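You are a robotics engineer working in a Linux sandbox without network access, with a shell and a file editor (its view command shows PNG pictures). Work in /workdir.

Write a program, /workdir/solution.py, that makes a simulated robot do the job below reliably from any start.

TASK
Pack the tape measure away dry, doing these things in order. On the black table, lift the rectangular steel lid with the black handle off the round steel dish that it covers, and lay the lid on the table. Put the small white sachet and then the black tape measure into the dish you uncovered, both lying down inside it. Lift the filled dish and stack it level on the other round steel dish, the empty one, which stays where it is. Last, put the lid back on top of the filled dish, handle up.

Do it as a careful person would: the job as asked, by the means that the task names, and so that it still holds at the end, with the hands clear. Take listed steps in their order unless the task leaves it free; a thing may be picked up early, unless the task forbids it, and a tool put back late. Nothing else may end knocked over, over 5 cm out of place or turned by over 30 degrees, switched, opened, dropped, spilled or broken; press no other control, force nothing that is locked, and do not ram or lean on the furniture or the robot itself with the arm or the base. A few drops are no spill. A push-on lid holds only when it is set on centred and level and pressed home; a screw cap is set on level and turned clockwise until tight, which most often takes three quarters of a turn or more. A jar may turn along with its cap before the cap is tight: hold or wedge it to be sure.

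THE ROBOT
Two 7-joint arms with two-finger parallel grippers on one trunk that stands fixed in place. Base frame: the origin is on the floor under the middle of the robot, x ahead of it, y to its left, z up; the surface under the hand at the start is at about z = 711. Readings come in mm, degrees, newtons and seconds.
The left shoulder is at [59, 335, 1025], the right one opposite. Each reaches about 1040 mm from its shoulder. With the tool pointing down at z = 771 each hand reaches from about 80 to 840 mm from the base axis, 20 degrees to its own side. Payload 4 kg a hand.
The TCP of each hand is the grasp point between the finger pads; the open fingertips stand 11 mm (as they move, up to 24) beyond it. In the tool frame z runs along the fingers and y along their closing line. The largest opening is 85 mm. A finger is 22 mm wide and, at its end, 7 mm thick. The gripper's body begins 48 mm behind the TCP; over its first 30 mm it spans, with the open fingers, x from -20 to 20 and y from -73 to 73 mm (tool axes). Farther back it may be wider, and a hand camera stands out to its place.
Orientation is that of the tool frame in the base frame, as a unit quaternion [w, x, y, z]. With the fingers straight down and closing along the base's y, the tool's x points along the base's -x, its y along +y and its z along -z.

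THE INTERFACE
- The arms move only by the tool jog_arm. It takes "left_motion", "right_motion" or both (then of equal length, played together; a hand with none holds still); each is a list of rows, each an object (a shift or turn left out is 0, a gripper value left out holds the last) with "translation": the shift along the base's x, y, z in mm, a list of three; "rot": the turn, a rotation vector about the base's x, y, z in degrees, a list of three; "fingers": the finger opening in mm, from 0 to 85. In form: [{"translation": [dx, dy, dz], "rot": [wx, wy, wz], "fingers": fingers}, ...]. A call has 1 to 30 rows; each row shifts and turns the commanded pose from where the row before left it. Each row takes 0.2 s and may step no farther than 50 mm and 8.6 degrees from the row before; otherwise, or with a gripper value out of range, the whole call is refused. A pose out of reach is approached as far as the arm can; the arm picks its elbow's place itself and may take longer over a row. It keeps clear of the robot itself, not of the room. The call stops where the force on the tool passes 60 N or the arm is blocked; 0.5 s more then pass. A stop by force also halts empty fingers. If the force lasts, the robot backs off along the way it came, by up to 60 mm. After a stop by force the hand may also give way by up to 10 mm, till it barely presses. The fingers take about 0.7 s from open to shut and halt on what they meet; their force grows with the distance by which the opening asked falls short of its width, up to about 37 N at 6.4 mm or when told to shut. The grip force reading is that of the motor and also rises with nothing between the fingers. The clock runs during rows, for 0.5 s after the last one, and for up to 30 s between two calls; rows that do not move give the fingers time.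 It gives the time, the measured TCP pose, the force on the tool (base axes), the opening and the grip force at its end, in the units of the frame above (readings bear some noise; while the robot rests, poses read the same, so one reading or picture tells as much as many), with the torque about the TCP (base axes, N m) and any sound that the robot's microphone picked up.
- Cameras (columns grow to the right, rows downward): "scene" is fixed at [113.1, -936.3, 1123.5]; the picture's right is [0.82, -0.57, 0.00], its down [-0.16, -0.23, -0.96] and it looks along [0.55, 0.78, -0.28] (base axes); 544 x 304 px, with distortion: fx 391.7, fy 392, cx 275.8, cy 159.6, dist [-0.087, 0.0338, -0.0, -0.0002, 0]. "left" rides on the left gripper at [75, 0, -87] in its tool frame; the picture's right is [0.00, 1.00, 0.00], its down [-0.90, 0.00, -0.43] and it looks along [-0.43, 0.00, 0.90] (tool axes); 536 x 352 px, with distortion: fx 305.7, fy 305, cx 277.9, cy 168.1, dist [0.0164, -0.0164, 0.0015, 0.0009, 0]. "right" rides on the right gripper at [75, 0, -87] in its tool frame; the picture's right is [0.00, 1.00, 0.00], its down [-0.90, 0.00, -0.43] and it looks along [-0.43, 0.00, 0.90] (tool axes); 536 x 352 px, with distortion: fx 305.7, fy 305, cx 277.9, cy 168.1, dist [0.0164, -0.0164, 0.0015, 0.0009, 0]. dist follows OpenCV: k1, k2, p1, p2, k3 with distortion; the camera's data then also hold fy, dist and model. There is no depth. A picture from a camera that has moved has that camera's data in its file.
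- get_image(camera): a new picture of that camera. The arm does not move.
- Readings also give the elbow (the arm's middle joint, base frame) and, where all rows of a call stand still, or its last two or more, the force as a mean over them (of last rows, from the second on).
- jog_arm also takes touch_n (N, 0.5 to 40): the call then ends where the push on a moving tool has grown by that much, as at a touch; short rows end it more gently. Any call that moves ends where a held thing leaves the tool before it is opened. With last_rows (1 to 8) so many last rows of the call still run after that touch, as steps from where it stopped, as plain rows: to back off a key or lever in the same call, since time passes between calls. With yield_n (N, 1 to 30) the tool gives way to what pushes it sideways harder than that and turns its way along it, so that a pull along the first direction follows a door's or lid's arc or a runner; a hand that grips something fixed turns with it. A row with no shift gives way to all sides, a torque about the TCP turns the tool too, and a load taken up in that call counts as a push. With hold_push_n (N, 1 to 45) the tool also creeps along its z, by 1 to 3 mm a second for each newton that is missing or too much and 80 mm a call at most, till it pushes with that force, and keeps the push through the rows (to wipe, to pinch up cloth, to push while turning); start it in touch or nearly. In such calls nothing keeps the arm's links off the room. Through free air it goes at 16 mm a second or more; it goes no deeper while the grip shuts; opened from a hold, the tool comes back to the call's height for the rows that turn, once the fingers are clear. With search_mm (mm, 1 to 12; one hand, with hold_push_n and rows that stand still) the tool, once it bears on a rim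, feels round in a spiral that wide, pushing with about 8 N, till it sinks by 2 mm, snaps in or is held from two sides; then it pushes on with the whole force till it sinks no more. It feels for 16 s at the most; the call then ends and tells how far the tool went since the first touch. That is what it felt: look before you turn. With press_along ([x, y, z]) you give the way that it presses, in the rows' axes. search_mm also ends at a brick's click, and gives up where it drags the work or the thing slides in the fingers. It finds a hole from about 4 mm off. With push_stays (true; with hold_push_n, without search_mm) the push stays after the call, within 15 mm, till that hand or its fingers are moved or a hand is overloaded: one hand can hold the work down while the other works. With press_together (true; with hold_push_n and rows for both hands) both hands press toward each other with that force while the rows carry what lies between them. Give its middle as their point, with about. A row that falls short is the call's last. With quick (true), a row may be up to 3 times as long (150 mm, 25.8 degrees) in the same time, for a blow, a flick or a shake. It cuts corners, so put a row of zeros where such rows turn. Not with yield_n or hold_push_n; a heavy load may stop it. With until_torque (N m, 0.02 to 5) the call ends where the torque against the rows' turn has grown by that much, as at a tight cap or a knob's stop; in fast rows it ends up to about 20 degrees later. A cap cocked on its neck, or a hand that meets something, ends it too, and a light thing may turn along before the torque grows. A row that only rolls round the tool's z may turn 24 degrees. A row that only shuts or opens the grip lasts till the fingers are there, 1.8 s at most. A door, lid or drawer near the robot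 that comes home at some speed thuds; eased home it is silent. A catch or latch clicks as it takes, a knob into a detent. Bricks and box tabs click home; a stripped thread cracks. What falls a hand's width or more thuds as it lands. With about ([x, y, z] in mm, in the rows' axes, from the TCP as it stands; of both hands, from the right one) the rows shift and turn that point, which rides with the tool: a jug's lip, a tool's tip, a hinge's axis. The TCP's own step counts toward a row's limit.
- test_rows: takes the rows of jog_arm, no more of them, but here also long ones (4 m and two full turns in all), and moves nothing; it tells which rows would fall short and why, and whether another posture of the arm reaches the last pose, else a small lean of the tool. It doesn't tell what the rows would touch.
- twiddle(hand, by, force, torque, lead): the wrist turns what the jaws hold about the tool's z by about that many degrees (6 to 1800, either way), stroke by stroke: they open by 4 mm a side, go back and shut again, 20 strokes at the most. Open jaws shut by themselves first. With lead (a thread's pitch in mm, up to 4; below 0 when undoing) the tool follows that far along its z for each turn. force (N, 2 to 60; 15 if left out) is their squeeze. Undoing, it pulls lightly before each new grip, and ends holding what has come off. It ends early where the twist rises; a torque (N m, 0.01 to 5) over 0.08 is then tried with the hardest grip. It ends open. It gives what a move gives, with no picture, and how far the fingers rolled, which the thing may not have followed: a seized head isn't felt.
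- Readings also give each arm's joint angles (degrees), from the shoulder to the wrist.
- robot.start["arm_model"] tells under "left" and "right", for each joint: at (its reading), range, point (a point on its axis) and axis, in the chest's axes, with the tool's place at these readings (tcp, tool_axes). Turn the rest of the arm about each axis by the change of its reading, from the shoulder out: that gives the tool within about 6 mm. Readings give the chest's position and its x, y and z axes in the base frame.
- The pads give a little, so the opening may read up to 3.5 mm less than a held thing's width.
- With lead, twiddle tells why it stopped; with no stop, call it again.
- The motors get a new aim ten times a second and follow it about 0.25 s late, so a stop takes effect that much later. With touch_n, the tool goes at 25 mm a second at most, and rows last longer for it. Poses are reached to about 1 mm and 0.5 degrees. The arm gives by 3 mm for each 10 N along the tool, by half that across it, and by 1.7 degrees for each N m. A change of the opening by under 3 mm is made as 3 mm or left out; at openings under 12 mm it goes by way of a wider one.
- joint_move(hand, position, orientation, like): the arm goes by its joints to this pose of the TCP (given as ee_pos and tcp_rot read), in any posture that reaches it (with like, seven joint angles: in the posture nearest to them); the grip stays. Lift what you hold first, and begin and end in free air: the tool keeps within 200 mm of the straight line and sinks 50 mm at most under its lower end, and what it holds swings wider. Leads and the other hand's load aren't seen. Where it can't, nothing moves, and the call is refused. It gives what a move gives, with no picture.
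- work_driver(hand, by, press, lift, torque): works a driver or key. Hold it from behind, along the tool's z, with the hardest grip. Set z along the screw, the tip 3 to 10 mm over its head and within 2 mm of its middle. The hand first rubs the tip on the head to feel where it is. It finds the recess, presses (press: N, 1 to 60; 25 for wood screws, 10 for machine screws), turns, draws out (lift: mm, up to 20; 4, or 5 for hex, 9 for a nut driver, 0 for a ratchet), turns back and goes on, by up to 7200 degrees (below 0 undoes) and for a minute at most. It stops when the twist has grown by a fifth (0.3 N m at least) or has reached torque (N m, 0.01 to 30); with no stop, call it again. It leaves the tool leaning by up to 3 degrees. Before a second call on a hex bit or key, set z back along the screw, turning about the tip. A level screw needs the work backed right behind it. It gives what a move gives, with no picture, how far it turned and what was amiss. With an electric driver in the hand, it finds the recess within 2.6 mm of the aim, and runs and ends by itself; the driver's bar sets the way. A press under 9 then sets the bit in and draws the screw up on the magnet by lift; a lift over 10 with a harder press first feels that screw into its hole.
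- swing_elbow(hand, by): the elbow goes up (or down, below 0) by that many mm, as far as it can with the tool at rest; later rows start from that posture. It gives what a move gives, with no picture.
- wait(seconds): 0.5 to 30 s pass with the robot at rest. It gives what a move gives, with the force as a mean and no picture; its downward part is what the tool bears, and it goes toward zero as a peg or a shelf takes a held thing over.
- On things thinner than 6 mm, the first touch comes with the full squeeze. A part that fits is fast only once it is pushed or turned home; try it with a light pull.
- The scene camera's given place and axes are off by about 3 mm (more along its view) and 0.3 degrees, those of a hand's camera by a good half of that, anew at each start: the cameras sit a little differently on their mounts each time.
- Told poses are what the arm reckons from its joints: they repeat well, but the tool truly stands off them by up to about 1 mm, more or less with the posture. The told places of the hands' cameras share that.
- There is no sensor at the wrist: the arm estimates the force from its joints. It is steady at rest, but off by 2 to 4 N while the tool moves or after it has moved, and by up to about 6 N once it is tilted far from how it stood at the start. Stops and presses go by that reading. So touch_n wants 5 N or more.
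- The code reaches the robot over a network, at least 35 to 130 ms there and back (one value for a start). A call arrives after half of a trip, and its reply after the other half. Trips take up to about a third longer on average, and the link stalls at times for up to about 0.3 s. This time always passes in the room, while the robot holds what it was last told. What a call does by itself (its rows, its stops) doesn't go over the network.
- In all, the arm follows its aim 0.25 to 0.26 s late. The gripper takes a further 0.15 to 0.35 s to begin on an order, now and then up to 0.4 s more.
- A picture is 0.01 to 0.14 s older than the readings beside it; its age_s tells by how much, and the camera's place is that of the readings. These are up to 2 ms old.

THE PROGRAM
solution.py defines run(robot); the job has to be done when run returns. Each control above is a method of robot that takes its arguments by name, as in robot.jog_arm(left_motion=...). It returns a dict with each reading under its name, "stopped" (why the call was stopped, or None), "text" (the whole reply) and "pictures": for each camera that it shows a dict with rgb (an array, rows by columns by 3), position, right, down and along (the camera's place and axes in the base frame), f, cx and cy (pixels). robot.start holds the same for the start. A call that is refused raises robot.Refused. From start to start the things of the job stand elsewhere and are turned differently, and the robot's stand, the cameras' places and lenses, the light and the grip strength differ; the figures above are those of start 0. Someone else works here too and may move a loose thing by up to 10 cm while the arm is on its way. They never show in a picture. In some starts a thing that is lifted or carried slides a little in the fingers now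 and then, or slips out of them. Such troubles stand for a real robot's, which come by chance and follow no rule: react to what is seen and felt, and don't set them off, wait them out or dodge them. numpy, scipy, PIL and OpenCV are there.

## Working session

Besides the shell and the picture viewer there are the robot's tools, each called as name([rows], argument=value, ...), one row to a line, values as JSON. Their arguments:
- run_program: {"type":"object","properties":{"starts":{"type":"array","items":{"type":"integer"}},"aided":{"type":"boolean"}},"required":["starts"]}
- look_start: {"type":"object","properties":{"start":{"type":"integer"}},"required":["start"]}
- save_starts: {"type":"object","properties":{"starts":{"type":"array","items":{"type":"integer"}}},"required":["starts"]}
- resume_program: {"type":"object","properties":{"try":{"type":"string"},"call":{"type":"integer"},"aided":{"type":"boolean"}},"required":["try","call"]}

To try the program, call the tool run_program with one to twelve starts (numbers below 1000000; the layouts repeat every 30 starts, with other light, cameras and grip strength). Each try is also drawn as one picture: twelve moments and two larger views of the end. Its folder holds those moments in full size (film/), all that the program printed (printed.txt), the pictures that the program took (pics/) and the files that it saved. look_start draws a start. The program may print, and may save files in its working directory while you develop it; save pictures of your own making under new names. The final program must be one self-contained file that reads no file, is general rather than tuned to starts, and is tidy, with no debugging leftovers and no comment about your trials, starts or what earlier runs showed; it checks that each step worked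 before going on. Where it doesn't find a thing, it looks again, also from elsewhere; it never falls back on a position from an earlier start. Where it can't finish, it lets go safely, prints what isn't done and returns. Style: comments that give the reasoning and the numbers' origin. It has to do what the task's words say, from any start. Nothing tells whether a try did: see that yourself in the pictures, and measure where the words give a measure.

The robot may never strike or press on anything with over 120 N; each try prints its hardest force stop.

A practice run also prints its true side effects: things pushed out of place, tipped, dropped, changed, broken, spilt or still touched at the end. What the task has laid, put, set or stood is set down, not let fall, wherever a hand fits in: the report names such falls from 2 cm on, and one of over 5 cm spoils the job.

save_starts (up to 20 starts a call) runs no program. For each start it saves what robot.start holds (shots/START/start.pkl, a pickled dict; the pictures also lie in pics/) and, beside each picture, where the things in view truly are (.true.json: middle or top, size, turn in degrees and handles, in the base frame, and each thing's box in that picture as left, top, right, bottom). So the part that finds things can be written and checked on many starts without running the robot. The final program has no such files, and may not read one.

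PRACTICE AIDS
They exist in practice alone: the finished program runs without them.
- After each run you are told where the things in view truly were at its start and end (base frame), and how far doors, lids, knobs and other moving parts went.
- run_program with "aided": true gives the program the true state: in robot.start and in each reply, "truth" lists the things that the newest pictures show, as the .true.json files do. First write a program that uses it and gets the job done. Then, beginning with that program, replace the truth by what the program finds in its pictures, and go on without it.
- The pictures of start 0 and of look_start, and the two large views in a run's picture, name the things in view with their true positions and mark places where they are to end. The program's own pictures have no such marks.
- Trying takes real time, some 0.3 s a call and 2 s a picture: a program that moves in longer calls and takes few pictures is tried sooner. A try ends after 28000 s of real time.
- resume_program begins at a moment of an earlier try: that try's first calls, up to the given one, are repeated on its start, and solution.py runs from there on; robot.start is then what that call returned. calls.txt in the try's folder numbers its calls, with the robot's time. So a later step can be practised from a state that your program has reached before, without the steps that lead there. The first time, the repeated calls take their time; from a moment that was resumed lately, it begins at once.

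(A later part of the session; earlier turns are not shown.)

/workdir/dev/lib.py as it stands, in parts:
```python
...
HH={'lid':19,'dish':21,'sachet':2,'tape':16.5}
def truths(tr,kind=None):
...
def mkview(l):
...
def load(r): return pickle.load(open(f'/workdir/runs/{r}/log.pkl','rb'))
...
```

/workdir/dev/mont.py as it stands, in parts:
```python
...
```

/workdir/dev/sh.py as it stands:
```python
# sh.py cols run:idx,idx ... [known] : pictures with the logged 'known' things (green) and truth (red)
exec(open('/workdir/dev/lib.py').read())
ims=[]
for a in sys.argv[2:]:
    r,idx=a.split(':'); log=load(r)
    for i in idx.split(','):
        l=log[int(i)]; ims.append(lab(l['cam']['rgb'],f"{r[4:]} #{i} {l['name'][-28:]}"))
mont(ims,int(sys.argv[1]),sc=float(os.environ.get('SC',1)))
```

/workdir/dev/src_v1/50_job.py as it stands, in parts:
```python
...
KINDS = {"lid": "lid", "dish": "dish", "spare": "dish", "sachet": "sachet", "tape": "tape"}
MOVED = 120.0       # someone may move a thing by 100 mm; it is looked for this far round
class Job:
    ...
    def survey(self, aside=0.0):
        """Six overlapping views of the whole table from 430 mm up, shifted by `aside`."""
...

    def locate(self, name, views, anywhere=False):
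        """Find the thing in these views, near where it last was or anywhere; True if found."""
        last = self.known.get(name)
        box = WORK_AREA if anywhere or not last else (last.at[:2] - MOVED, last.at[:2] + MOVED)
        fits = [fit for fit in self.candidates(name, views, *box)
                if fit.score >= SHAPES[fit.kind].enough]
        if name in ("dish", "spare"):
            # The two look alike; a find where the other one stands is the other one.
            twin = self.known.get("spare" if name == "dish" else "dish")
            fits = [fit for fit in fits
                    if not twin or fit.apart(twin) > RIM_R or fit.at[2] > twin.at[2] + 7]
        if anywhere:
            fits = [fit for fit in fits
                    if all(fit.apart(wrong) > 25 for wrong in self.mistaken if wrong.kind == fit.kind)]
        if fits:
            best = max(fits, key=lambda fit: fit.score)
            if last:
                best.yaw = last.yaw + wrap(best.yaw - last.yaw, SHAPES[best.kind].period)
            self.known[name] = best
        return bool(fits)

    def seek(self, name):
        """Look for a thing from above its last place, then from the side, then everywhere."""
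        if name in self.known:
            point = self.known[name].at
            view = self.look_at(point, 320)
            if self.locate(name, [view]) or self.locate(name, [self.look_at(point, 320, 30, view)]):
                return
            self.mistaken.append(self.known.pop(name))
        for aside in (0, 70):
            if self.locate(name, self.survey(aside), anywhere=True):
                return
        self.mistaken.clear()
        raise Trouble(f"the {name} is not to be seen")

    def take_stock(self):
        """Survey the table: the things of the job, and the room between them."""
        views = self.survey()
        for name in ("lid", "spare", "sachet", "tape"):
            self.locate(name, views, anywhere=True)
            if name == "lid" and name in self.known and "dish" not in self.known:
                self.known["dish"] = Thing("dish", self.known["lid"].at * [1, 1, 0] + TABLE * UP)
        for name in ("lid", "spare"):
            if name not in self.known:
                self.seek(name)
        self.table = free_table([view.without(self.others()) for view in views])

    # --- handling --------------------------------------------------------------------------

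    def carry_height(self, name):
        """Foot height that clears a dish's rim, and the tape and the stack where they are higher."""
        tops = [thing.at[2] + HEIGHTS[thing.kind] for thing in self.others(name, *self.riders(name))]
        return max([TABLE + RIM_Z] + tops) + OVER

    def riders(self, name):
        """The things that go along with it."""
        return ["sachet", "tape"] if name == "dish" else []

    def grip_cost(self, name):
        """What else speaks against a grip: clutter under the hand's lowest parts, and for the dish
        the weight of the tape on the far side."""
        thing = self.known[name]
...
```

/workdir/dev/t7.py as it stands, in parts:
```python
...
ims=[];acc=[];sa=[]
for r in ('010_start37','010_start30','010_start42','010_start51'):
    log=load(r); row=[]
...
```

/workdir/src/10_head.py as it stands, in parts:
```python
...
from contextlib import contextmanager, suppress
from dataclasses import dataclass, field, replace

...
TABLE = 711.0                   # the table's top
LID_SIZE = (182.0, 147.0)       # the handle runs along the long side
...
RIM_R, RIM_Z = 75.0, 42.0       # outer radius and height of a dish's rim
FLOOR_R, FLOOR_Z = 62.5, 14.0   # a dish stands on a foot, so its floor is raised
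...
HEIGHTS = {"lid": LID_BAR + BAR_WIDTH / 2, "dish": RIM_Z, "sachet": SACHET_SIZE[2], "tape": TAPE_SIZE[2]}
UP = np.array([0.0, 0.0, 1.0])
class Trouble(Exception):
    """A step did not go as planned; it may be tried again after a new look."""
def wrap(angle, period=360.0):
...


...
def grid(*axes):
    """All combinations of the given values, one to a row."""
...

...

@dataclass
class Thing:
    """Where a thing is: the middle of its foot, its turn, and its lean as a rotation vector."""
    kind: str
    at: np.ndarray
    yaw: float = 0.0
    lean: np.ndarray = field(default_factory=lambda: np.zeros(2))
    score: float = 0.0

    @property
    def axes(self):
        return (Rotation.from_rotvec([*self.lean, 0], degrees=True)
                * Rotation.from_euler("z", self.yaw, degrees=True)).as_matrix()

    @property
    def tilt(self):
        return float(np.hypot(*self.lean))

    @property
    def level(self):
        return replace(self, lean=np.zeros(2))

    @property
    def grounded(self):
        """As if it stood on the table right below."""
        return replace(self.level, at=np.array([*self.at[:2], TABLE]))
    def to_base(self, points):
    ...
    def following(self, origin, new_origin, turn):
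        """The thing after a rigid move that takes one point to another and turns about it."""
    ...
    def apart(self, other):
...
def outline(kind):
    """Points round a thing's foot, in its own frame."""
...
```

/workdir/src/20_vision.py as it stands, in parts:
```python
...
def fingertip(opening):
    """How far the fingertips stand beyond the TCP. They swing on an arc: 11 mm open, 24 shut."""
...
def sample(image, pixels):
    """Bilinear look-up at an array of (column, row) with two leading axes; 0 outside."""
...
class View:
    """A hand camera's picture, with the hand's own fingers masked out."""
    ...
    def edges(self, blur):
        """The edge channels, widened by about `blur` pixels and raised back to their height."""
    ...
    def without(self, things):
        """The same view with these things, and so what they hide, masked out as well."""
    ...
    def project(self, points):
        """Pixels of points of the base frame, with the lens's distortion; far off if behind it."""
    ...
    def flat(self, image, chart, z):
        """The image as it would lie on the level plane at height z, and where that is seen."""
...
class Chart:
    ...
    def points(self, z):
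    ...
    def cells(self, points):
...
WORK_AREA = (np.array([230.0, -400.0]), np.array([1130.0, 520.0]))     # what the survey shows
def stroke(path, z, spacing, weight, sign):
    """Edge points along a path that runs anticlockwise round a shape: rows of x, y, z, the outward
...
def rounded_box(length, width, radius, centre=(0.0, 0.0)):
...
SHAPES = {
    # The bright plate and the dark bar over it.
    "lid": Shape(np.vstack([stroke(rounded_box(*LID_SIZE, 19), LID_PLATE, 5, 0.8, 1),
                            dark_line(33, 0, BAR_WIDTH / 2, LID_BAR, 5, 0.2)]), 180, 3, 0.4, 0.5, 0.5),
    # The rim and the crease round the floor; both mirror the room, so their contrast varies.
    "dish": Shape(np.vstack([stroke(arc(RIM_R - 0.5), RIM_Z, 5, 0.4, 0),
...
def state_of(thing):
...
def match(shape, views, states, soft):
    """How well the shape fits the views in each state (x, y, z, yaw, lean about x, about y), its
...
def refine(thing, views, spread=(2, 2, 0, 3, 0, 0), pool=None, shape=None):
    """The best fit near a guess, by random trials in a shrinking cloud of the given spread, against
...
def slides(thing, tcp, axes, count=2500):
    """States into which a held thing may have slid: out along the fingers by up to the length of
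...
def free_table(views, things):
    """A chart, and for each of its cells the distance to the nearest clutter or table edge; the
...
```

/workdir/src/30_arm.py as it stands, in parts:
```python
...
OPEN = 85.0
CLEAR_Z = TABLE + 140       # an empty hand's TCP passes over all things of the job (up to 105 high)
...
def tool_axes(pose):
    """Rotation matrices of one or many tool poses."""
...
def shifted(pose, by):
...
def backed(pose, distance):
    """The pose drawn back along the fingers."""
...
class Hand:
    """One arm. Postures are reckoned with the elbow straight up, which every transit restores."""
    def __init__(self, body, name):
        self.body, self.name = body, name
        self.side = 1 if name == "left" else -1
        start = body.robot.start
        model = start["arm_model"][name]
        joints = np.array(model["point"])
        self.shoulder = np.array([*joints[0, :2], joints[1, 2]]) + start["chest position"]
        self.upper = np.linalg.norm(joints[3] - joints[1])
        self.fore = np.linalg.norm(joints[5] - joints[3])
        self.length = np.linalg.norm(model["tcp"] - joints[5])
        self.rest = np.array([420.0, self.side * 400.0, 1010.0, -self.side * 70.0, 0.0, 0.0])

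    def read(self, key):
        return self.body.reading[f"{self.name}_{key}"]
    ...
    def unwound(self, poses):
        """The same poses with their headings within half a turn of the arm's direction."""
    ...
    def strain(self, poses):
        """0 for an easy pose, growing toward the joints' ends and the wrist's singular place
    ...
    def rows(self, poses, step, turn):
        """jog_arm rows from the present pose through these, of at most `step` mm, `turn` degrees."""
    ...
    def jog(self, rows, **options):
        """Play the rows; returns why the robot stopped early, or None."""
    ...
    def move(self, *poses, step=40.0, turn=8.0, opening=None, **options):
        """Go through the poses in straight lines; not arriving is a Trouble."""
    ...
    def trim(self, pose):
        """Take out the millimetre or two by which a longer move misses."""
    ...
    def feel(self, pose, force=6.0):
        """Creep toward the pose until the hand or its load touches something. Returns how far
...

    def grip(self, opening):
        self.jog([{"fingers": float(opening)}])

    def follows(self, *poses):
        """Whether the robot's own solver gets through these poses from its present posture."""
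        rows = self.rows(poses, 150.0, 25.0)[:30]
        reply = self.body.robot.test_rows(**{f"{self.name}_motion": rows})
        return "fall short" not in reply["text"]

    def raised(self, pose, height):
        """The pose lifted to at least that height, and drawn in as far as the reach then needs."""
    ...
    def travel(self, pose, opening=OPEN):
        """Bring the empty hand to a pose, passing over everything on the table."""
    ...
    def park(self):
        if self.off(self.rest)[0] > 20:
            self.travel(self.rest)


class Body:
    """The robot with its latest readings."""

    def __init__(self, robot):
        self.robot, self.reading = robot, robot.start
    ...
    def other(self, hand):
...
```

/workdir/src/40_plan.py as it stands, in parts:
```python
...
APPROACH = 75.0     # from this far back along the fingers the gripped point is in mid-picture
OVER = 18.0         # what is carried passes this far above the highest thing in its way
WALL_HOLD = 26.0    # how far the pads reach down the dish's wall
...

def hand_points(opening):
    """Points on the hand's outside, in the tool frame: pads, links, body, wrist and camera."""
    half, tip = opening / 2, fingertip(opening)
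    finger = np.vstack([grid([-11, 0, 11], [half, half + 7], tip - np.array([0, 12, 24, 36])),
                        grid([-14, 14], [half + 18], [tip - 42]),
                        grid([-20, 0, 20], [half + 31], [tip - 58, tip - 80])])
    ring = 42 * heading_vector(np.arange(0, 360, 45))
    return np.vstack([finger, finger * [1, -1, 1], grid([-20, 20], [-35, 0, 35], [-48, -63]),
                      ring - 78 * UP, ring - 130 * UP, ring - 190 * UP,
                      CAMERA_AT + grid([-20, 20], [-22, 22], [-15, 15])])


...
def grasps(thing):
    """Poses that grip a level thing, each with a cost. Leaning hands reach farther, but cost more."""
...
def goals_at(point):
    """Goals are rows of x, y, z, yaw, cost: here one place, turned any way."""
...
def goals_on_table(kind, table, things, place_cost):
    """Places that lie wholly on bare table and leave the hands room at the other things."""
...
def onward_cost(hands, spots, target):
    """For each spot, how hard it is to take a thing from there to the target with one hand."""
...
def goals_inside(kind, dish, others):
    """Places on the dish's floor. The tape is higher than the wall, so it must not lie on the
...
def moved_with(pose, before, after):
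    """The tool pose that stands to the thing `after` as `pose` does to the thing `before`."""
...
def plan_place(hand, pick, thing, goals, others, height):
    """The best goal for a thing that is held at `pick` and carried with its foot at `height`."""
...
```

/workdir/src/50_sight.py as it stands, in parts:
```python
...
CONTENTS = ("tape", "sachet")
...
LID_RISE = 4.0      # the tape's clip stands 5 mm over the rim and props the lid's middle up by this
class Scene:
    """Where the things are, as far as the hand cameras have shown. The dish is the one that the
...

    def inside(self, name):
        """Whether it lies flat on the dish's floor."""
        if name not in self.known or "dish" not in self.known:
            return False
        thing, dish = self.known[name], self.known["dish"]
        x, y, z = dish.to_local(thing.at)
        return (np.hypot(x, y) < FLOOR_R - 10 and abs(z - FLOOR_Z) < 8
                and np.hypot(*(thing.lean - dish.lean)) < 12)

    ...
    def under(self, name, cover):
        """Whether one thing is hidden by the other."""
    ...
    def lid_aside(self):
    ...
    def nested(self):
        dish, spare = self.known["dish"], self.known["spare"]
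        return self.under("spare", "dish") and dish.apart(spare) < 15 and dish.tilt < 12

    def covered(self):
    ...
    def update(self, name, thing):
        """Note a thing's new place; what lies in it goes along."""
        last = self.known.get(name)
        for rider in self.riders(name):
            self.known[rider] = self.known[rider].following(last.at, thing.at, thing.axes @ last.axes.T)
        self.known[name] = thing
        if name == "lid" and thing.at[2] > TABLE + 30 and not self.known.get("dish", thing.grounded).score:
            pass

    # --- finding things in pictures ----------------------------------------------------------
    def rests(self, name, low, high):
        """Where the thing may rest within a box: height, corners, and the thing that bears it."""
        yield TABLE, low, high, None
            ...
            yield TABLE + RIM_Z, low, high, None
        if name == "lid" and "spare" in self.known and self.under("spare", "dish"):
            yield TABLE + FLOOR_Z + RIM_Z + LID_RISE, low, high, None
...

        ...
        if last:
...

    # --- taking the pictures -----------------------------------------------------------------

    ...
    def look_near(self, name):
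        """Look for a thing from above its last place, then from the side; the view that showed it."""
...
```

```bash
cd /workdir && rm src/50_job.py && python3 - <<'P'
def sub(f,a,b):
    s=open(f).read(); assert s.count(a)==1,(f,a,s.count(a)); open(f,'w').write(s.replace(a,b))
A='src/30_arm.py'
sub(A,'''    def grip(self, opening):
        self.jog([{"fingers": float(opening)}])
''','''    def grip(self, opening):
        self.asked = opening
        self.jog([{"fingers": float(opening)}])

    def view(self):
        picture = self.body.robot.get_image(camera=self.name)["pictures"][self.name]
        return View(picture, self.pose[:3], tool_axes(self.pose), self.opening)
''')
sub(A,'''        self.rest = np.array([420.0, self.side * 400.0, 1010.0, -self.side * 70.0, 0.0, 0.0])
''','''        self.rest = np.array([420.0, self.side * 400.0, 1010.0, -self.side * 70.0, 0.0, 0.0])
        self.asked = OPEN
''')
sub(A,'''            self.travel(self.rest)
''','''            self.travel(self.rest)

    def go(self, pose, opening=OPEN):
        """Only one hand is over the table at a time."""
        self.body.other(self).park()
        self.travel(pose, opening)
''')
L='src/40_plan.py'
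s=open(L).read()
i,j=s.index('@dataclass\nclass Grip'),s.index('def hand_points')
s=s[:i]+'''@dataclass
class Grip:
    """How a kind of thing is held: the opening on the way in; the openings asked for in turn until
    the fingers halt on it; the readings that mean it is held; the opening to let go; the room the
    hand needs; and how far the thing is carried between two looks at it."""
    wide: float
    asked: tuple
    holds: tuple
    loose: float
    room: float
    leg: float


GRIPS = {
    "lid": Grip(32.0, (0.0,), (4.0, 14.0), 28.0, 3.0, 110.0),
    # Asking for 4 mm under its length or its width holds the sachet without the full squeeze.
    "sachet": Grip(60.0, (36.0, 28.0), (29.0, 52.0), 50.0, 3.0, np.inf),
    "tape": Grip(78.0, (0.0,), (49.0, 72.0), 68.0, 2.0, np.inf),
    # A dish that slides in the fingers sags, and would drag what it passes over. Short legs keep
    # that under the 50 mm by which other things may end out of place.
    "dish": Grip(20.0, (0.0,), (2.0, 11.0), 16.0, 0.0, 45.0),
}


'''+s[j:]
open(L,'w').write(s)

S='src/50_sight.py'
sub(S,'''        self.known[name] = thing
        if name == "lid" and thing.at[2] > TABLE + 30 and not self.known.get("dish", thing.grounded).score:
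            pass
''','''        self.known[name] = thing
''')
sub(S,'''        dish, spare = self.known["dish"], self.known["spare"]
        return self.under("spare", "dish") and dish.apart(spare) < 15 and dish.tilt < 12
''','''        dish = self.known.get("dish")
        return self.under("spare", "dish") and dish.at[2] < TABLE + FLOOR_Z + 8 and dish.tilt < 12
''')
sub(S,'''        if name == "lid" and "spare" in self.known and self.under("spare", "dish"):''','''        if name == "lid" and self.nested():''')
s=open(S).read()
i,j=s.index('    def locate('),s.index('    # --- taking the pictures')
s=s[:i]+'''    def possible(self, name, fit):
        """Nothing sinks into the table, and a dish in the very place of the spare is the spare."""
        spare = self.known.get("spare")
        return (fit.at[2] > TABLE - 6
                and not (name == "dish" and spare and fit.apart(spare) < RIM_R and fit.at[2] < TABLE + 7)
                and all(fit.apart(wrong) > 25 for wrong in self.mistaken))

    def locate(self, name, views, anywhere=False):
        """Find the thing in these views, near where it last was or anywhere; True if found."""
        last = self.known.get(name)
        box = WORK_AREA if anywhere or not last else (last.at[:2] - MOVED, last.at[:2] + MOVED)
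        fits = [f for f in self.fits(name, views, *box) if self.possible(name, f[0])]
        fits.sort(key=lambda f: f[1].enough - f[0].score - 0.05 * bool(last and f[0].apart(last) < 8))
        if not fits:
            return False
        best, shape, view = fits[0]
        if name != "sachet" and len(views) == 1:
            # It may also lean: slightly as a matter of course, and widely after a fall. The freer
            # fit has to score clearly better, the more so for the small tape.
            level_score = best.score
            tries = [(best, view, (3, 3, 3, 3, 3, 3), 0.1 if name == "tape" else 0.03)]
            if level_score < shape.enough + 0.12:
                tries += [(fit, view, (8, 8, 10, 8, 12, 12), 0.15) for fit, _, view in fits[:3]]
            for guess, view, spread, gain in tries:
                fit = refine(guess, [view], spread)
                if fit.score > max(best.score, level_score + gain) and fit.tilt > 1.5 and self.possible(name, fit):
                    best = fit
        if best.score < shape.enough:
            return False
        if last:
            best.yaw = last.yaw + wrap(best.yaw - last.yaw, shape.period)
        self.update(name, best)
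        if name == "lid" and best.at[2] > TABLE + 30 and not self.seen("dish"):
            self.known["dish"] = Thing("dish", best.grounded.at)
        if last and best.apart(last) > 8:
            for rider in self.riders(name):     # it may have been turned as well
                self.locate(rider, views)
        return True

'''+s[j:]
i=s.index('    def seek(')
s=s[:i]+'''    def seek(self, name):
        """Look for a thing near its last place, then all over the table from two sets of places.
        What a survey finds has to be borne out from nearer by. Returns the view that showed it."""
        view = self.look_near(name) if name in self.known else None
        if view:
            return view
        before = dict(self.known)
        try:
            for aside in (0, 70):
                views = self.survey(aside)
                while len(self.mistaken) < 4 and self.locate(name, views, anywhere=True):
                    view = self.look_near(name)
                    if view:
                        return view
                    self.mistaken.append(self.known.pop(name))
                    self.known.update(before)
        finally:
            self.mistaken.clear()
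        raise Trouble(f"the {name} is not to be seen")

    def review(self, names):
        """Look at these things again, unless the lid hides them. One view shows a dish's contents."""
        view = None
        for name in names:
            if self.under(name, "lid") or view and self.inside(name) and self.locate(name, [view]):
                continue
            try:
                view = self.seek(name)
            except Trouble:
                # A sachet that was in the dish and is nowhere else has got under the tape.
                if not (name == "sachet" and self.inside(name)):
                    raise

    def take_stock(self):
        """Survey the table: the things of the job, and the room between them."""
        views = self.survey()
        for name in ("lid", "spare", "sachet", "tape"):
            if not self.locate(name, views, anywhere=True) and name in ("lid", "spare"):
                self.seek(name)
        self.table = free_table(views, self.others())
'''
s=s.replace('''    def inside(self, name):''','''    def seen(self, name):
        """The dish is at first only presumed, under the lid."""
        return name in self.known and self.known[name].score > 0

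    def inside(self, name):''')
open(S,'w').write(s)
P
cat > src/60_job.py <<'P'
# ---------------------------------------------------------------------------------------------
# The job
# ---------------------------------------------------------------------------------------------

class Job:
    def __init__(self, robot):
        self.body = Body(robot)
        self.scene = Scene(self.body)
        self.known = self.scene.known
        self.doubtful = []      # things to be looked at before the next step is chosen
        self.redo = set()       # things to be taken and set down again even if they lie right
        self.presses = 0

    # --- planning ----------------------------------------------------------------------------

    def carry_height(self, name):
        """Foot height that clears a dish's rim, and the tape and the stack where they are higher."""
        others = self.scene.others(name, *self.scene.riders(name))
        return max([TABLE + RIM_Z] + [thing.at[2] + HEIGHTS[thing.kind] for thing in others]) + OVER

    def beside_goal(self, name):
        """What the hand must keep off when it sets the thing down."""
        return self.scene.others(name, *self.scene.riders(name), *(["spare"] if name == "dish" else []))

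    def plan(self, name, goals):
        """The best way to take the thing to one of the goals, or None."""
        thing = self.known[name]
        chart, room = self.scene.table

        def grip_cost(picks, points):
            if name == "dish":      # the nearer the tape, the less its weight pulls at the grip
                return np.linalg.norm(picks[:, :2] - self.known["tape"].at[:2], axis=1) / 15
            near_clutter = np.clip(1 - sample(room, chart.cells(points)) / 10, 0, 1)
            return 4 * (near_clutter * (points[..., 2] < TABLE + 25)).max(1) * (thing.at[2] < TABLE + 5)

        beside = [t for n, t in self.known.items() if n != name and not self.scene.under(n, name)]
        return plan_transfer(self.body.hands, thing.level, goals, beside, self.beside_goal(name),
                             self.carry_height(name), grip_cost)

    def table_goals(self, name, place_cost):
        others = self.scene.others(name, *self.scene.riders(name))
        return goals_on_table(KINDS[name], self.scene.table, others, place_cost)

    # --- taking hold -------------------------------------------------------------------------

    def reach_for(self, name, goals):
        """Bring a hand to just short of the grip, following the thing if it has been moved.
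        Returns the hand and the pose in which to grip."""
        confirmed = False
        for _ in range(5):
            before, plan = self.known[name], self.plan(name, goals())
            if not plan:
                raise Trouble(f"no hand can take the {name} from where it is to where it belongs")
            pose = moved_with(plan.pick, before.level, before)
            plan.hand.go(backed(pose, APPROACH), GRIPS[before.kind].wide)
            if not self.scene.locate(name, [plan.hand.view()]) and not confirmed:
                self.scene.review([name] + self.scene.riders(name))
                confirmed = self.known[name].apart(before) < 5     # it only shows badly from here
                continue
            after = self.known[name]
            if np.linalg.norm(after.at - before.at) < 8 and abs(after.yaw - before.yaw) < 7:
                return plan.hand, moved_with(plan.pick, before.level, after)
        raise Trouble(f"the {name} does not stay in one place")

    def pick(self, name, hand, pose):
        """Go the last stretch by feel, see that the thing is still there, and grip."""
        grip = GRIPS[KINDS[name]]
        hand.move(backed(pose, 50), step=15.0)
        hand.trim(backed(pose, 50))
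        short = hand.feel(pose)
        if short is None and name == "sachet":      # 4 mm thick: the fingertips feel for the table
            short = hand.feel(shifted(pose, -16 * UP))
            short = short and short - 16
        if short is not None:
            if short > 13:
                raise Trouble(f"a finger met something on the way to the {name}")
            # Closing fingertips swing forward, so a hand that touched down has to rise by that.
            swing = (fingertip(grip.holds[0]) - fingertip(grip.wide)) * -tool_axes(pose)[2, 2]
            hand.jog([{"translation": [0, 0, swing + (0 if name == "sachet" else 2)]}])
        # From so near, a thing in its place scores over 0.6 and a moved one under 0.25.
        if self.fit_near(name, hand.view()).score < 0.35:
            raise Trouble(f"the {name} is no longer under the hand")
        for opening in grip.asked:
            hand.grip(opening)
            if self.holds(name, hand):
                return
        raise Trouble(f"the {name} is not between the fingers")

    def fit_near(self, name, view, pool=None):
        """The best fit within a few millimetres and degrees of the known place, or of the pool."""
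        thing = self.known[name]
        on_steel = name == "sachet" and thing.at[2] > TABLE + 5
        view = view.without([self.known[rider] for rider in self.scene.riders(name)])
        return refine(thing, [view], (2,) * 6 if pool is None else (3,) * 6, pool,
                      SHAPES["sachet on steel"] if on_steel else None)

    def holds(self, name, hand):
        low, high = GRIPS[KINDS[name]].holds
        return max(low, hand.asked + 1.5) < hand.opening < high

    # --- carrying ----------------------------------------------------------------------------

    @contextmanager
    def bearing(self, name, hand):
        """Round a move with a load: keep track of the load, and make sure it is still held."""
        before = hand.pose
        try:
            yield
        finally:
            turn = tool_axes(hand.pose) @ tool_axes(before).T
            self.scene.update(name, self.known[name].following(before[:3], hand.pose[:3], turn))
            if not self.holds(name, hand):
                self.redo.add(name)
                raise Trouble(f"the {name} slipped out of the fingers")

    def has_slid(self, name, hand, view):
        """Whether the thing sits clearly otherwise in the fingers than it did; if so, notes how.
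        Fits at this range stray by up to 5 degrees and 10 mm, and the touch takes up that much."""
        held = self.known[name]
        if name == "sachet":
            return False
        firm = self.fit_near(name, view)
        slid = self.fit_near(name, view, slides(held, hand.pose[:3], tool_axes(hand.pose)))
        far = np.hypot(*(slid.lean - held.lean)) > 7 or np.linalg.norm(slid.at - held.at) > 12
        if far and slid.score > max(firm.score + 0.08, SHAPES[held.kind].enough):
            self.scene.update(name, slid)
            return True
        return name == "dish" and max(firm.score, slid.score) < 0.35

    def carry(self, name, hand, pose):
        """Carry the thing to the pose in legs, with a look after each. Returns the last view, or
        None as soon as the thing has slid."""
        start = hand.pose
        way = pose - start
        length = max(np.linalg.norm(way[:3]), RIM_R * np.radians(abs(way[3])))
        legs = 1 if np.hypot(*way[:2]) < 15 else int(length / GRIPS[KINDS[name]].leg) + 1
        for leg in range(legs):
            with self.bearing(name, hand):
                hand.move(start + way * (leg + 1) / legs, step=22.0, turn=6.0)
            view = hand.view()
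            if self.has_slid(name, hand, view):
                if name == "dish":      # what is left of the hold cannot keep it level
                    raise Trouble("the dish slid in the fingers")
                return None
        return view

    def lower(self, name, hand, pose, early):
        """Lower the thing by feel. True if it came to rest at the pose, or up to `early` mm sooner."""
        with self.bearing(name, hand):
            hand.trim(np.array([*pose[:2], hand.pose[2], *pose[3:]]))
            short = hand.feel(shifted(pose, -10 * UP))
        return short is not None and short < 10 + early

    def deliver(self, name, hand, goals, onto, early):
        """Take the held thing to a goal and set it down there. It is planned anew, and levelled,
        whenever it has slid or the thing `onto` turns out to stand elsewhere."""
        for _ in range(6):
            held, target, height = self.known[name], self.known[onto], self.carry_height(name)
            level = moved_with(hand.pose, held, held.level)
            plan = plan_place(hand, level, held.level, goals(), self.beside_goal(name), height)
            if not plan:
                break
            view = (self.carry(name, hand, shifted(level, (height - held.at[2]) * UP))
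                    and self.carry(name, hand, shifted(plan.place, (height - plan.goal[2]) * UP)))
            if view:
                self.scene.locate(onto, [view])     # if the load hides it, the touch has to tell
                if self.known[onto].apart(target) < 5 and self.lower(name, hand, plan.place, early):
                    return
        raise Trouble(f"the {name} did not come to rest in its place")

    def set_aside(self, name, hand):
        """Set the held thing down, as it hangs, on the nearest place that will bear it."""
        held = self.known[name]
        sag = np.abs(outline(held.kind)).max() * np.sin(np.radians(held.tilt))
        height = self.carry_height(name) + sag

        def way(spots):
            return np.linalg.norm((spots[:, :3] - held.at)[:, :2], axis=1) / 12

        goals = self.table_goals(name, way)
        if name == "dish":
            nest = goals_at(self.known["spare"].at + FLOOR_Z * UP)
            goals = np.vstack([goals, np.column_stack([nest[:, :4], way(nest)])])
        plan = plan_place(hand, hand.pose, held, goals, self.beside_goal(name), height)
        with suppress(Trouble), self.bearing(name, hand):
            if plan and np.hypot(*(plan.goal[:2] - held.at[:2])) > 20:
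                hand.move(shifted(hand.pose, (height - held.at[2]) * UP),
                          shifted(plan.place, (height - plan.goal[2]) * UP), step=22.0, turn=6.0)
        with suppress(Trouble), self.bearing(name, hand):
            # 12 N is enough to swing a sagging thing back in the fingers until it stands flat.
            hand.feel(shifted(hand.pose, (TABLE - self.known[name].at[2] - sag - 10) * UP), 12.0)

    def let_go(self, name, hand):
        """Open, and draw the fingers out the way they point."""
        wider = hand.opening + 9 * self.holds(name, hand)
        hand.grip(np.clip(wider, GRIPS[KINDS[name]].loose, OPEN))
        hand.jog(hand.rows([backed(hand.pose, 30)], 8.0, 8.0))
        hand.jog(hand.rows([hand.raised(backed(hand.pose, 30), CLEAR_Z)], 30.0, 8.0))

    def transfer(self, name, goals, onto, early):
        """Move a thing to one of the `goals()`, which depend on where the thing `onto` is. If no
        one grip serves at both ends, it goes as far as a handier place on the table."""
        self.redo.discard(name)
        if not self.plan(name, goals()):
            goals = partial(self.table_goals, name,
                            partial(onward_cost, self.body.hands, target=self.known[onto]))
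        hand, pose = self.reach_for(name, goals)
        try:
            self.pick(name, hand, pose)
            self.deliver(name, hand, goals, onto, early)
        except Trouble:
            if self.holds(name, hand):
                self.set_aside(name, hand)
            raise
        finally:
            self.let_go(name, hand)

    # --- the steps ---------------------------------------------------------------------------

    def uncover(self):
        """The lid goes where it is easy to take on to the spare, out of the filled dish's way."""
        def place_cost(spots):
            dish, spare = self.known["dish"], self.known["spare"]
            off_path = np.min([np.linalg.norm(spots - point, axis=1)
                               for point in np.linspace(dish.at, spare.at, 9)], 0)
            return (onward_cost(self.body.hands, spots, spare)
                    + 3 * np.clip(1 - off_path / (RIM_R + LID_SIZE[0] / 2), 0, 1))

        self.doubtful = ["lid"]
        self.transfer("lid", partial(self.table_goals, "lid", place_cost), "dish", 18)

    def pack(self, name):
        def goals():
            packed = [self.known[n] for n in self.scene.riders("dish") if n != name]
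            return goals_inside(name, self.known["dish"].level, packed)

        self.scene.review([name] if self.scene.inside("sachet") else ["dish", name])
        if name == "sachet" and self.scene.inside("tape"):
            self.redo.add("tape")       # the tape goes in after the sachet
        self.doubtful = ["dish", name]
        self.transfer(name, goals, "dish", 8 if name == "sachet" else 14)

    def stack(self):
        """The outer finger meets the spare's wall when the dish is 12 mm short of its seat, and
        the dish slides the rest. On the spare's rim it would touch 28 mm short."""
        self.scene.seek("spare")
        self.doubtful = ["dish", *CONTENTS]
        self.transfer("dish", lambda: goals_at(self.known["spare"].at + FLOOR_Z * UP), "spare", 20)

    def press_level(self):
        """A dish that wedged on its way into the spare is seated by pressing its high side, along
        the wall so that the stack does not tip; 14 N at first, harder if that does not do it."""
        self.presses += 1
        self.doubtful = ["dish"]
        dish = self.known["dish"]
        high = dish.at[:2] - RIM_R * dish.axes[:2, 2] / np.linalg.norm(dish.axes[:2, 2])
        poses, cost = grasps(dish.level)
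        poses = backed(poses, WALL_HOLD)
        cost += (np.linalg.norm(poses[:, :2] - high, axis=1) / 20) ** 2
        _, hand, pose = min(((c, hand, pose) for hand in self.body.hands for c, pose in
                             zip(cost + hand.strain(hand.unwound(poses)), hand.unwound(poses))),
                            key=lambda option: option[0])
        hand.go(backed(pose, APPROACH), 0.0)
        self.scene.locate("dish", [hand.view()])
        pose = shifted(pose, self.known["dish"].grounded.at - dish.grounded.at)
        hand.move(backed(pose, 25), step=15.0)
        hand.feel(backed(pose, -10), 6.0 + 8 * self.presses)
        hand.move(backed(pose, APPROACH), step=15.0)

    def cover(self):
        self.doubtful = ["lid", "dish"]
        self.transfer("lid", lambda: goals_at(self.known["dish"].at + (RIM_Z + LID_RISE) * UP), "dish", 16)

    def open_steps(self):
        """The steps that the things' places do not show as done, in their order, with their words."""
        scene = self.scene
        if not scene.table:
            return [(scene.take_stock, "finding the things, and all that follows")]
        loose = [name for name in ("sachet", "tape") if not scene.inside(name) or name in self.redo]
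        stacked = scene.nested()
        steps = []
        if (loose or not stacked) and (not scene.lid_aside() or "lid" in self.redo):
            steps.append((self.uncover, "laying the lid on the table"))
        steps += [(partial(self.pack, name), f"putting the {name} into the dish") for name in loose]
        if not stacked:
            steps.append((self.stack, "stacking the dish on the other one"))
        elif scene.lid_aside() and self.known["dish"].tilt > 2.2 and self.presses < 3:
            steps.append((self.press_level, "seating the dish level"))
        if steps or not scene.covered() or "lid" in self.redo:
            steps.append((self.cover, "putting the lid back on"))
        return steps

    def work(self):
        """Look at what the last step changed, then do the first step that is open, until none is.
        The same trouble six times over is taken to be lasting."""
        troubles = []
        for _ in range(40):
            try:
                self.scene.review(self.doubtful)
                self.doubtful = []
                steps = self.open_steps()
                if not steps:
                    return
                steps[0][0]()
            except Trouble as trouble:
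                print(f"Trouble: {trouble}.")
                troubles.append(str(trouble))
                if troubles.count(str(trouble)) == 6:
                    return


def run(robot):
    job = Job(robot)
    job.work()
    for hand in job.body.hands:
        with suppress(Trouble):
            hand.park()
    undone = [words for _, words in job.open_steps()] + [f"checking the {name}" for name in job.doubtful]
    print(f"Not done: {'; '.join(undone)}." if undone else "The tape measure is packed away.")
P
sed -i 's/^from dataclasses import dataclass, field, replace/&\nfrom functools import partial/' src/10_head.py
cat > dev/hook.py <<'P'


# ======================= DEV HOOK =======================
import pickle, sys, time, traceback
np.set_printoptions(suppress=True, precision=1, linewidth=200)
_K={'parts bath lid':'lid','steel parts dish':'dish','desiccant sachet':'sachet','tape measure':'tape'}
_H={'lid':19,'dish':21,'sachet':2,'tape':16.5}
LOG=[]; TXT=[]; SUBST=%SUBST%; _S=[]
def say(*a): TXT.append(' '.join(str(x) for x in a))
def _truth(tr):
    return [replace(Thing(_K[t['name']],np.array(t['centre'])-_H[_K[t['name']]]*UP,t['yaw']),score=t['tilt']) for t in (tr or []) if t['name'] in _K]
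def _stack():
    f=sys._getframe(2); n=[]
    while f:
        c=f.f_code.co_name
        if c not in ('work','look_at','<lambda>') and c[0]!='_' and isinstance(f.f_locals.get('self'),(Job,Scene)): n.append(c+(':'+f.f_locals['name'] if isinstance(f.f_locals.get('name'),str) and c in('transfer','seek') else ''))
        f=f.f_back
    return '/'.join(n[::-1])
_si=Scene.__init__
def _i(self,*a): _si(self,*a); _S.append(self)
Scene.__init__=_i
def _view(hand):
    r=hand.body.robot.get_image(camera=hand.name); pic=r['pictures'][hand.name]
    v=View(pic,hand.pose[:3],tool_axes(hand.pose),hand.opening); v.index=len(LOG); v.truth=_truth(r.get('truth'))
    LOG.append(dict(name=_stack(),cam=pic,truth=r.get('truth'),pose=hand.pose,w=hand.opening,hand=hand.name,known={k:(t.kind,t.at.copy(),t.yaw,t.lean.copy(),t.score) for k,t in _S[0].known.items()},t=hand.body.reading['time']))
    say(f"#{v.index} t{hand.body.reading['time']:.0f} {LOG[-1]['name']} {hand.name[0]} {hand.pose.round()} w{hand.opening:.1f}")
    return v
Hand.view=_view
def _cmp(thing,views):
    T=[t for v in views for t in v.truth if t.kind==thing.kind]
    if not T: return None,''
    c=thing.to_base(_H[thing.kind]*UP)-_H[thing.kind]*UP
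    t=min(T,key=lambda t:np.linalg.norm(t.at-c))
    dy=wrap(thing.yaw-t.yaw,SHAPES[t.kind].period)
    return t,f" err{c-t.at} dyaw{dy:.0f} ttilt{t.score}"+(' BAD' if np.linalg.norm(c-t.at)>8 or abs(dy)>10 or abs(t.score-thing.tilt)>6 else '')
_loc=Scene.locate
def _locate(self,name,views,*a,**k):
    last=self.known.get(name); t0=time.process_time()
    ok=_loc(self,name,views,*a,**k)
    th=self.known.get(name); txt=''
    if th is not None:
        t,txt=_cmp(th,views)
        txt=f"{th.at} y{th.yaw:.0f} lean{th.lean} s{th.score:.2f}"+txt+(f" moved{th.apart(last):.0f}" if last else '')
    say(f"   loc {name} {[v.index for v in views] if len(views)>1 else ''} {'ok' if ok else 'NOTFOUND'} {txt} {time.process_time()-t0:.1f}s")
    return ok
Scene.locate=_locate
_fn=Job.fit_near
def _fit(self,name,view,*a):
    f=_fn(self,name,view,*a); self._fits=getattr(self,'_fits',[])[-1:]+[f]
    if sys._getframe(1).f_code.co_name=='pick': say(f"   near {name} s{f.score:.2f}{_cmp(self.known[name],[view])[1]}")
    return f
Job.fit_near=_fit
_hs=Job.has_slid
def _has_slid(self,name,hand,view):
    r=_hs(self,name,hand,view); th=self.known[name]
    say(f"   held {'SLID' if r else ''} tilt{th.tilt:.0f} "+(' '.join(f"s{f.score:.2f}/t{f.tilt:.0f}" for f in self._fits) if name!='sachet' else '')+f"{_cmp(th,[view])[1]} g{hand.read('grasp_force'):.0f}")
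    return r
Job.has_slid=_has_slid
_feel=Hand.feel
def _f(self,pose,*a,**k):
    r=_feel(self,pose,*a,**k); say(f"   feel{a} -> {r if r is None else round(r,1)} at {self.pose[:3]} F{np.array(self.read('force'))} w{self.opening:.1f}"); return r
Hand.feel=_f
_call=Body.call
def _c(self,control,**k):
    r=_call(self,control,**k)
    if r and ('touch_n' not in k or 'left' in r): say('   STOP',control,r)
    for line in self.reading['text'].split('\n'):
        if 'sound' in line.lower() or 'heard' in line.lower(): say('   SOUND',line[:150])
    return r
Body.call=_c
_pt=plan_transfer; _last=[None]
def plan_transfer(hands,thing,goals,*a,**k):
    t0=time.process_time(); p=_pt(hands,thing,goals,*a,**k)
    s=f"   plan {thing.kind} "+(f"{p.hand.name[0]} c{p.cost:.1f} pick{p.pick.round()} place{p.place.round()} goal{p.goal.round()}" if p else f'NONE goals={len(goals)}')
    if s!=_last[0]: say(s+f" {time.process_time()-t0:.1f}s")
    _last[0]=s
    return p
_ti=Trouble.__init__
def _t(self,*a): _ti(self,*a); say('   TROUBLE',*a)
Trouble.__init__=_t
_run=run
def run(robot):
    try: _run(robot)
    except Exception: say(traceback.format_exc()); print(traceback.format_exc()[-600:])
    finally:
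        pickle.dump(LOG,open('log.pkl','wb')); open('log.txt','w').write('\n'.join(TXT)+'\n')
        print('bad',sum('BAD' in l and 'NOTF' not in l for l in TXT),'notfound',sum('NOTF' in l for l in TXT),'slid',sum('SLID' in l for l in TXT),'pics',len(LOG))
P
dev/build.sh dev
cat > dev/replay.py <<'P'
# replay.py RUN... : run the present Scene.locate on logged pictures
exec(open('/workdir/dev/lib.py').read())
def cmp(th,T):
    T=[t for t in T if t.kind==th.kind]
    if not T: return ' (no truth)'
    c=th.to_base(HH[th.kind]*UP)-HH[th.kind]*UP; t=min(T,key=lambda t:np.linalg.norm(t.at-c)); dy=wrap(th.yaw-t.yaw,SHAPES[t.kind].period)
    return f" err{c-t.at} dyaw{dy:.0f} tilt{th.tilt:.1f}/{t.score}"+(' BAD' if np.linalg.norm(c-t.at)>6 or abs(dy)>8 or abs(t.score-th.tilt)>3 else '')
for r in sys.argv[1:]:
    log=load(r); V=[mkview(l) for l in log[:6]]; T=[t for l in log[:6] for t in truths(l['truth'] or [])]
    sc=Scene(None)
    for n in ('lid','spare','sachet','tape'):
        t0=time.time(); ok=sc.locate(n,V,True); print(r[4:],'survey',n,ok and f"s{sc.known[n].score:.2f}"+cmp(sc.known[n],T),'%.1fs'%(time.time()-t0))
    for i,l in enumerate(log[6:],6):
        nm=l['name']; names=[]
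        if 'reach_for' in nm: names=[nm.split('transfer:')[1].split('/')[0]]
        elif 'seek:' in nm: names=[nm.split('seek:')[1].split('/')[0]]
        elif nm.startswith('pack') and 'look_at' in nm: names=['dish',nm.split(':')[1].split('/')[0]]
        elif nm=='stack/look_at': names=['dish','tape','sachet']
        elif nm in('uncover/look_at','cover/look_at'): names=['lid']
        sc=Scene(None); sc.known={k:Thing(*v) for k,v in l['known'].items()}
        for t in sc.known.values(): t.score=1
        for n in names:
            t0=time.time(); ok=sc.locate(n,[mkview(l)]); print('  ',i,nm[-22:],n,ok and f"s{sc.known[n].score:.2f}"+cmp(sc.known[n],truths(l['truth'] or [])),'%.1fs'%(time.time()-t0))
P
(python3 dev/replay.py 010_start37 > dev/o1.txt 2>&1 &  python3 dev/replay.py 010_start51 > dev/o2.txt 2>&1; wait); cat dev/o1.txt dev/o2.txt | sed -E 's/\[ +/[/g; s/ +/ /g'
```

```text
1599 lines
start37 survey lid s1.00 err[2. 1.8 0. ] dyaw0 tilt0.0/0 2.4s
start37 survey spare s0.91 err[-0.5 1.6 0. ] dyaw0 tilt0.0/0 0.4s
start37 survey sachet s0.83 err[2.1 -1. 0. ] dyaw0 tilt0.0/0 1.0s
start37 survey tape s0.79 err[2.7 1.6 -0.5] dyaw-1 tilt0.0/0 2.0s
 6 transfer:lid/reach_for lid s0.90 err[-0.9 -6.3 0. ] dyaw0 tilt0.0/0 BAD 0.4s
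 10 uncover/look_at lid s0.99 err[1. -0.9 0. ] dyaw1 tilt0.0/0 0.4s
 11 over/seek:dish/look_at dish s0.84 err[1.4 -0.3 0. ] dyaw0 tilt0.0/0 0.2s
 12 nsfer:sachet/reach_for sachet s0.86 err[-0.1 1.2 0. ] dyaw-0 tilt0.0/0 0.2s
 16 pack:sachet/look_at dish s0.77 err[-1. 1.5 0. ] dyaw0 tilt0.0/0 0.2s
 16 pack:sachet/look_at sachet s0.62 err[-0.5 2.1 0. ] dyaw0 tilt0.0/0 0.3s
 17 ransfer:tape/reach_for tape s0.85 err[0.4 0.6 -0.5] dyaw-0 tilt0.0/0 0.3s
 21 pack:tape/look_at dish s0.88 err[0.4 0.2 1.9] dyaw0 tilt1.9/0 0.2s
 21 pack:tape/look_at tape s0.95 err[-1.5 0.3 1.4] dyaw-0 tilt0.0/0 0.4s
 22 ack/seek:spare/look_at spare s0.95 err[-3.3 -0.4 0. ] dyaw0 tilt0.0/0 0.2s
 23 ransfer:dish/reach_for dish s0.86 err[-0.8 0.8 0. ] dyaw0 tilt0.0/0 0.2s
 27 stack/look_at dish s0.93 err[-1.7 1.4 -1. ] dyaw0 tilt4.2/5 0.3s
 27 stack/look_at tape s0.69 err[-81.6 -26.8 -9.9] dyaw-15 tilt42.1/5 BAD 0.7s
 27 stack/look_at sachet False 0.3s
 28 stack/look_at dish s0.83 err[-2.3 2.5 0.5] dyaw0 tilt4.3/5 0.4s
 28 stack/look_at tape s0.62 err[-31.5 52.8 1.1] dyaw-127 tilt0.0/5 BAD 0.7s
 28 stack/look_at sachet False 0.4s
 29 transfer:lid/reach_for lid s0.50 err[4.5 -1. 0. ] dyaw3 tilt0.0/0 0.7s
 33 cover/look_at lid s0.97 err[0.4 0.5 -3. ] dyaw0 tilt0.0/1 0.5s
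 34 cover/look_at lid s0.78 err[0.9 10.6 -7.1] dyaw-1 tilt2.4/1 BAD 0.5s
start51 survey lid s0.99 err[-2.2 2.2 0. ] dyaw0 tilt0.0/0 2.5s
start51 survey spare s0.83 err[-1.1 -2.3 0. ] dyaw0 tilt0.0/0 0.4s
start51 survey sachet s0.87 err[1.6 2. 0. ] dyaw-2 tilt0.0/0 1.1s
start51 survey tape s0.79 err[-0.6 -1.1 -0.5] dyaw1 tilt0.0/0 2.1s
 6 transfer:lid/reach_for lid s0.65 err[-1.3 -5.2 0. ] dyaw-0 tilt0.0/0 0.4s
 10 uncover/look_at lid s0.87 err[-1.6 -1.1 0. ] dyaw-0 tilt0.0/0 0.4s
 11 over/seek:dish/look_at dish s0.90 err[-2.3 -0.5 0. ] dyaw0 tilt0.0/0 0.2s
 12 nsfer:sachet/reach_for sachet s0.72 err[1.1 1.6 0. ] dyaw1 tilt0.0/0 0.1s
 15 seek:sachet/look_at sachet s0.86 err[2.7 0.1 0. ] dyaw-0 tilt0.0/0 0.2s
 16 seek:dish/look_at dish s0.80 err[2. -0.2 0. ] dyaw0 tilt0.0/0 0.2s
 17 nsfer:sachet/reach_for sachet s0.78 err[0.8 1.1 0. ] dyaw2 tilt0.0/0 0.2s
 19 seek:sachet/look_at sachet s0.86 err[1.1 2.3 0. ] dyaw-0 tilt0.0/0 0.2s
 20 seek:dish/look_at dish s0.80 err[-0.3 1.6 0. ] dyaw0 tilt0.0/0 0.3s
 21 nsfer:sachet/reach_for sachet s0.87 err[-1.5 -2.2 0. ] dyaw0 tilt0.0/0 0.2s
 25 pack:sachet/look_at dish s0.91 err[-2.5 -0.2 0. ] dyaw0 tilt0.0/0 0.2s
 25 pack:sachet/look_at sachet s0.67 err[-1.6 -1.9 0. ] dyaw1 tilt0.0/0 0.3s
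 26 ransfer:tape/reach_for tape s0.87 err[-1.7 0.4 -0.5] dyaw-0 tilt0.0/0 0.2s
 31 pack:tape/look_at dish s0.90 err[-1.2 0.7 4.1] dyaw0 tilt2.2/0 0.2s
 31 pack:tape/look_at tape s0.93 err[-1. 0. 3.6] dyaw0 tilt0.0/0 0.5s
 32 ack/seek:spare/look_at spare s0.86 err[-1.7 -1.7 0. ] dyaw0 tilt0.0/0 0.2s
 33 ransfer:dish/reach_for dish s0.79 err[-3.6 -2.3 0. ] dyaw0 tilt0.0/0 0.2s
 37 stack/look_at dish False 0.7s
 37 stack/look_at tape False 0.8s
 37 stack/look_at sachet False 0.3s
 38 stack/look_at dish False 0.7s
 38 stack/look_at tape s0.63 err[-6. 56.7 12.5] dyaw165 tilt0.0/6 BAD 0.8s
 38 stack/look_at sachet False 0.4s
 39 transfer:lid/reach_for lid False 0.6s
 40 transfer:lid/reach_for lid s0.55 err[-28.9 -29.4 38.9] dyaw-1 tilt3.9/0 BAD 0.5s
 44 cover/look_at lid s0.84 err[1. -0.9 -5.8] dyaw1 tilt27.8/28 0.5s
 45 cover/look_at lid s0.58 err[70.6 85.3 7.6] dyaw5 tilt3.8/28 BAD 0.6s
```

```bash
cd /workdir && python3 dev/sh.py 3 010_start37:27,28,29 010_start51:37,38,39; cat > dev/t10.py <<'P'
exec(open('/workdir/dev/lib.py').read())
from scipy.optimize import minimize
data=[]
for r in ('010_start37','010_start30','010_start42','010_start51','009_start30','009_start37'):
    for i,l in enumerate(load(r)):
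        if 'in_hand' in l['name']: continue
        for t in truths(l['truth'],'lid'):
            if t.score==0 and t.at[2]<760:
                v=mkview(l)
                if sample(v.clear,v.project(t.to_base(SHAPES['lid'].edges[None,:,:3]))).mean()>.45: data.append((t,v))
print(len(data))
off=np.column_stack([grid(np.arange(-3,3.1,1),np.arange(-3,3.1,1),[0],[-.6,0,.6]),np.zeros((147,2))])
def f(L,W,z,rad=19):
    sh=replace(SHAPES['lid'],edges=stroke(rounded_box(L,W,rad),z,5,1,1))
    return np.mean([match(sh,[v],state_of(t)+off,0.4).max() for t,v in data[::2]])
for z in (2,4,6,8,10):
    print(z,[(L,W,round(f(L,W,z),3)) for L,W in ((179,144),(180,145),(181,146),(182,147),(183,148))])
P
python3 dev/t10.py
```

```text
59
2 [(179, 144, np.float64(0.688)), (180, 145, np.float64(0.761)), (181, 146, np.float64(0.833)), (182, 147, np.float64(0.877)), (183, 148, np.float64(0.904))]
4 [(179, 144, np.float64(0.784)), (180, 145, np.float64(0.852)), (181, 146, np.float64(0.897)), (182, 147, np.float64(0.917)), (183, 148, np.float64(0.92))]
6 [(179, 144, np.float64(0.859)), (180, 145, np.float64(0.9)), (181, 146, np.float64(0.926)), (182, 147, np.float64(0.934)), (183, 148, np.float64(0.925))]
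8 [(179, 144, np.float64(0.91)), (180, 145, np.float64(0.935)), (181, 146, np.float64(0.934)), (182, 147, np.float64(0.916)), (183, 148, np.float64(0.889))]
10 [(179, 144, np.float64(0.925)), (180, 145, np.float64(0.922)), (181, 146, np.float64(0.897)), (182, 147, np.float64(0.868)), (183, 148, np.float64(0.824))]
```

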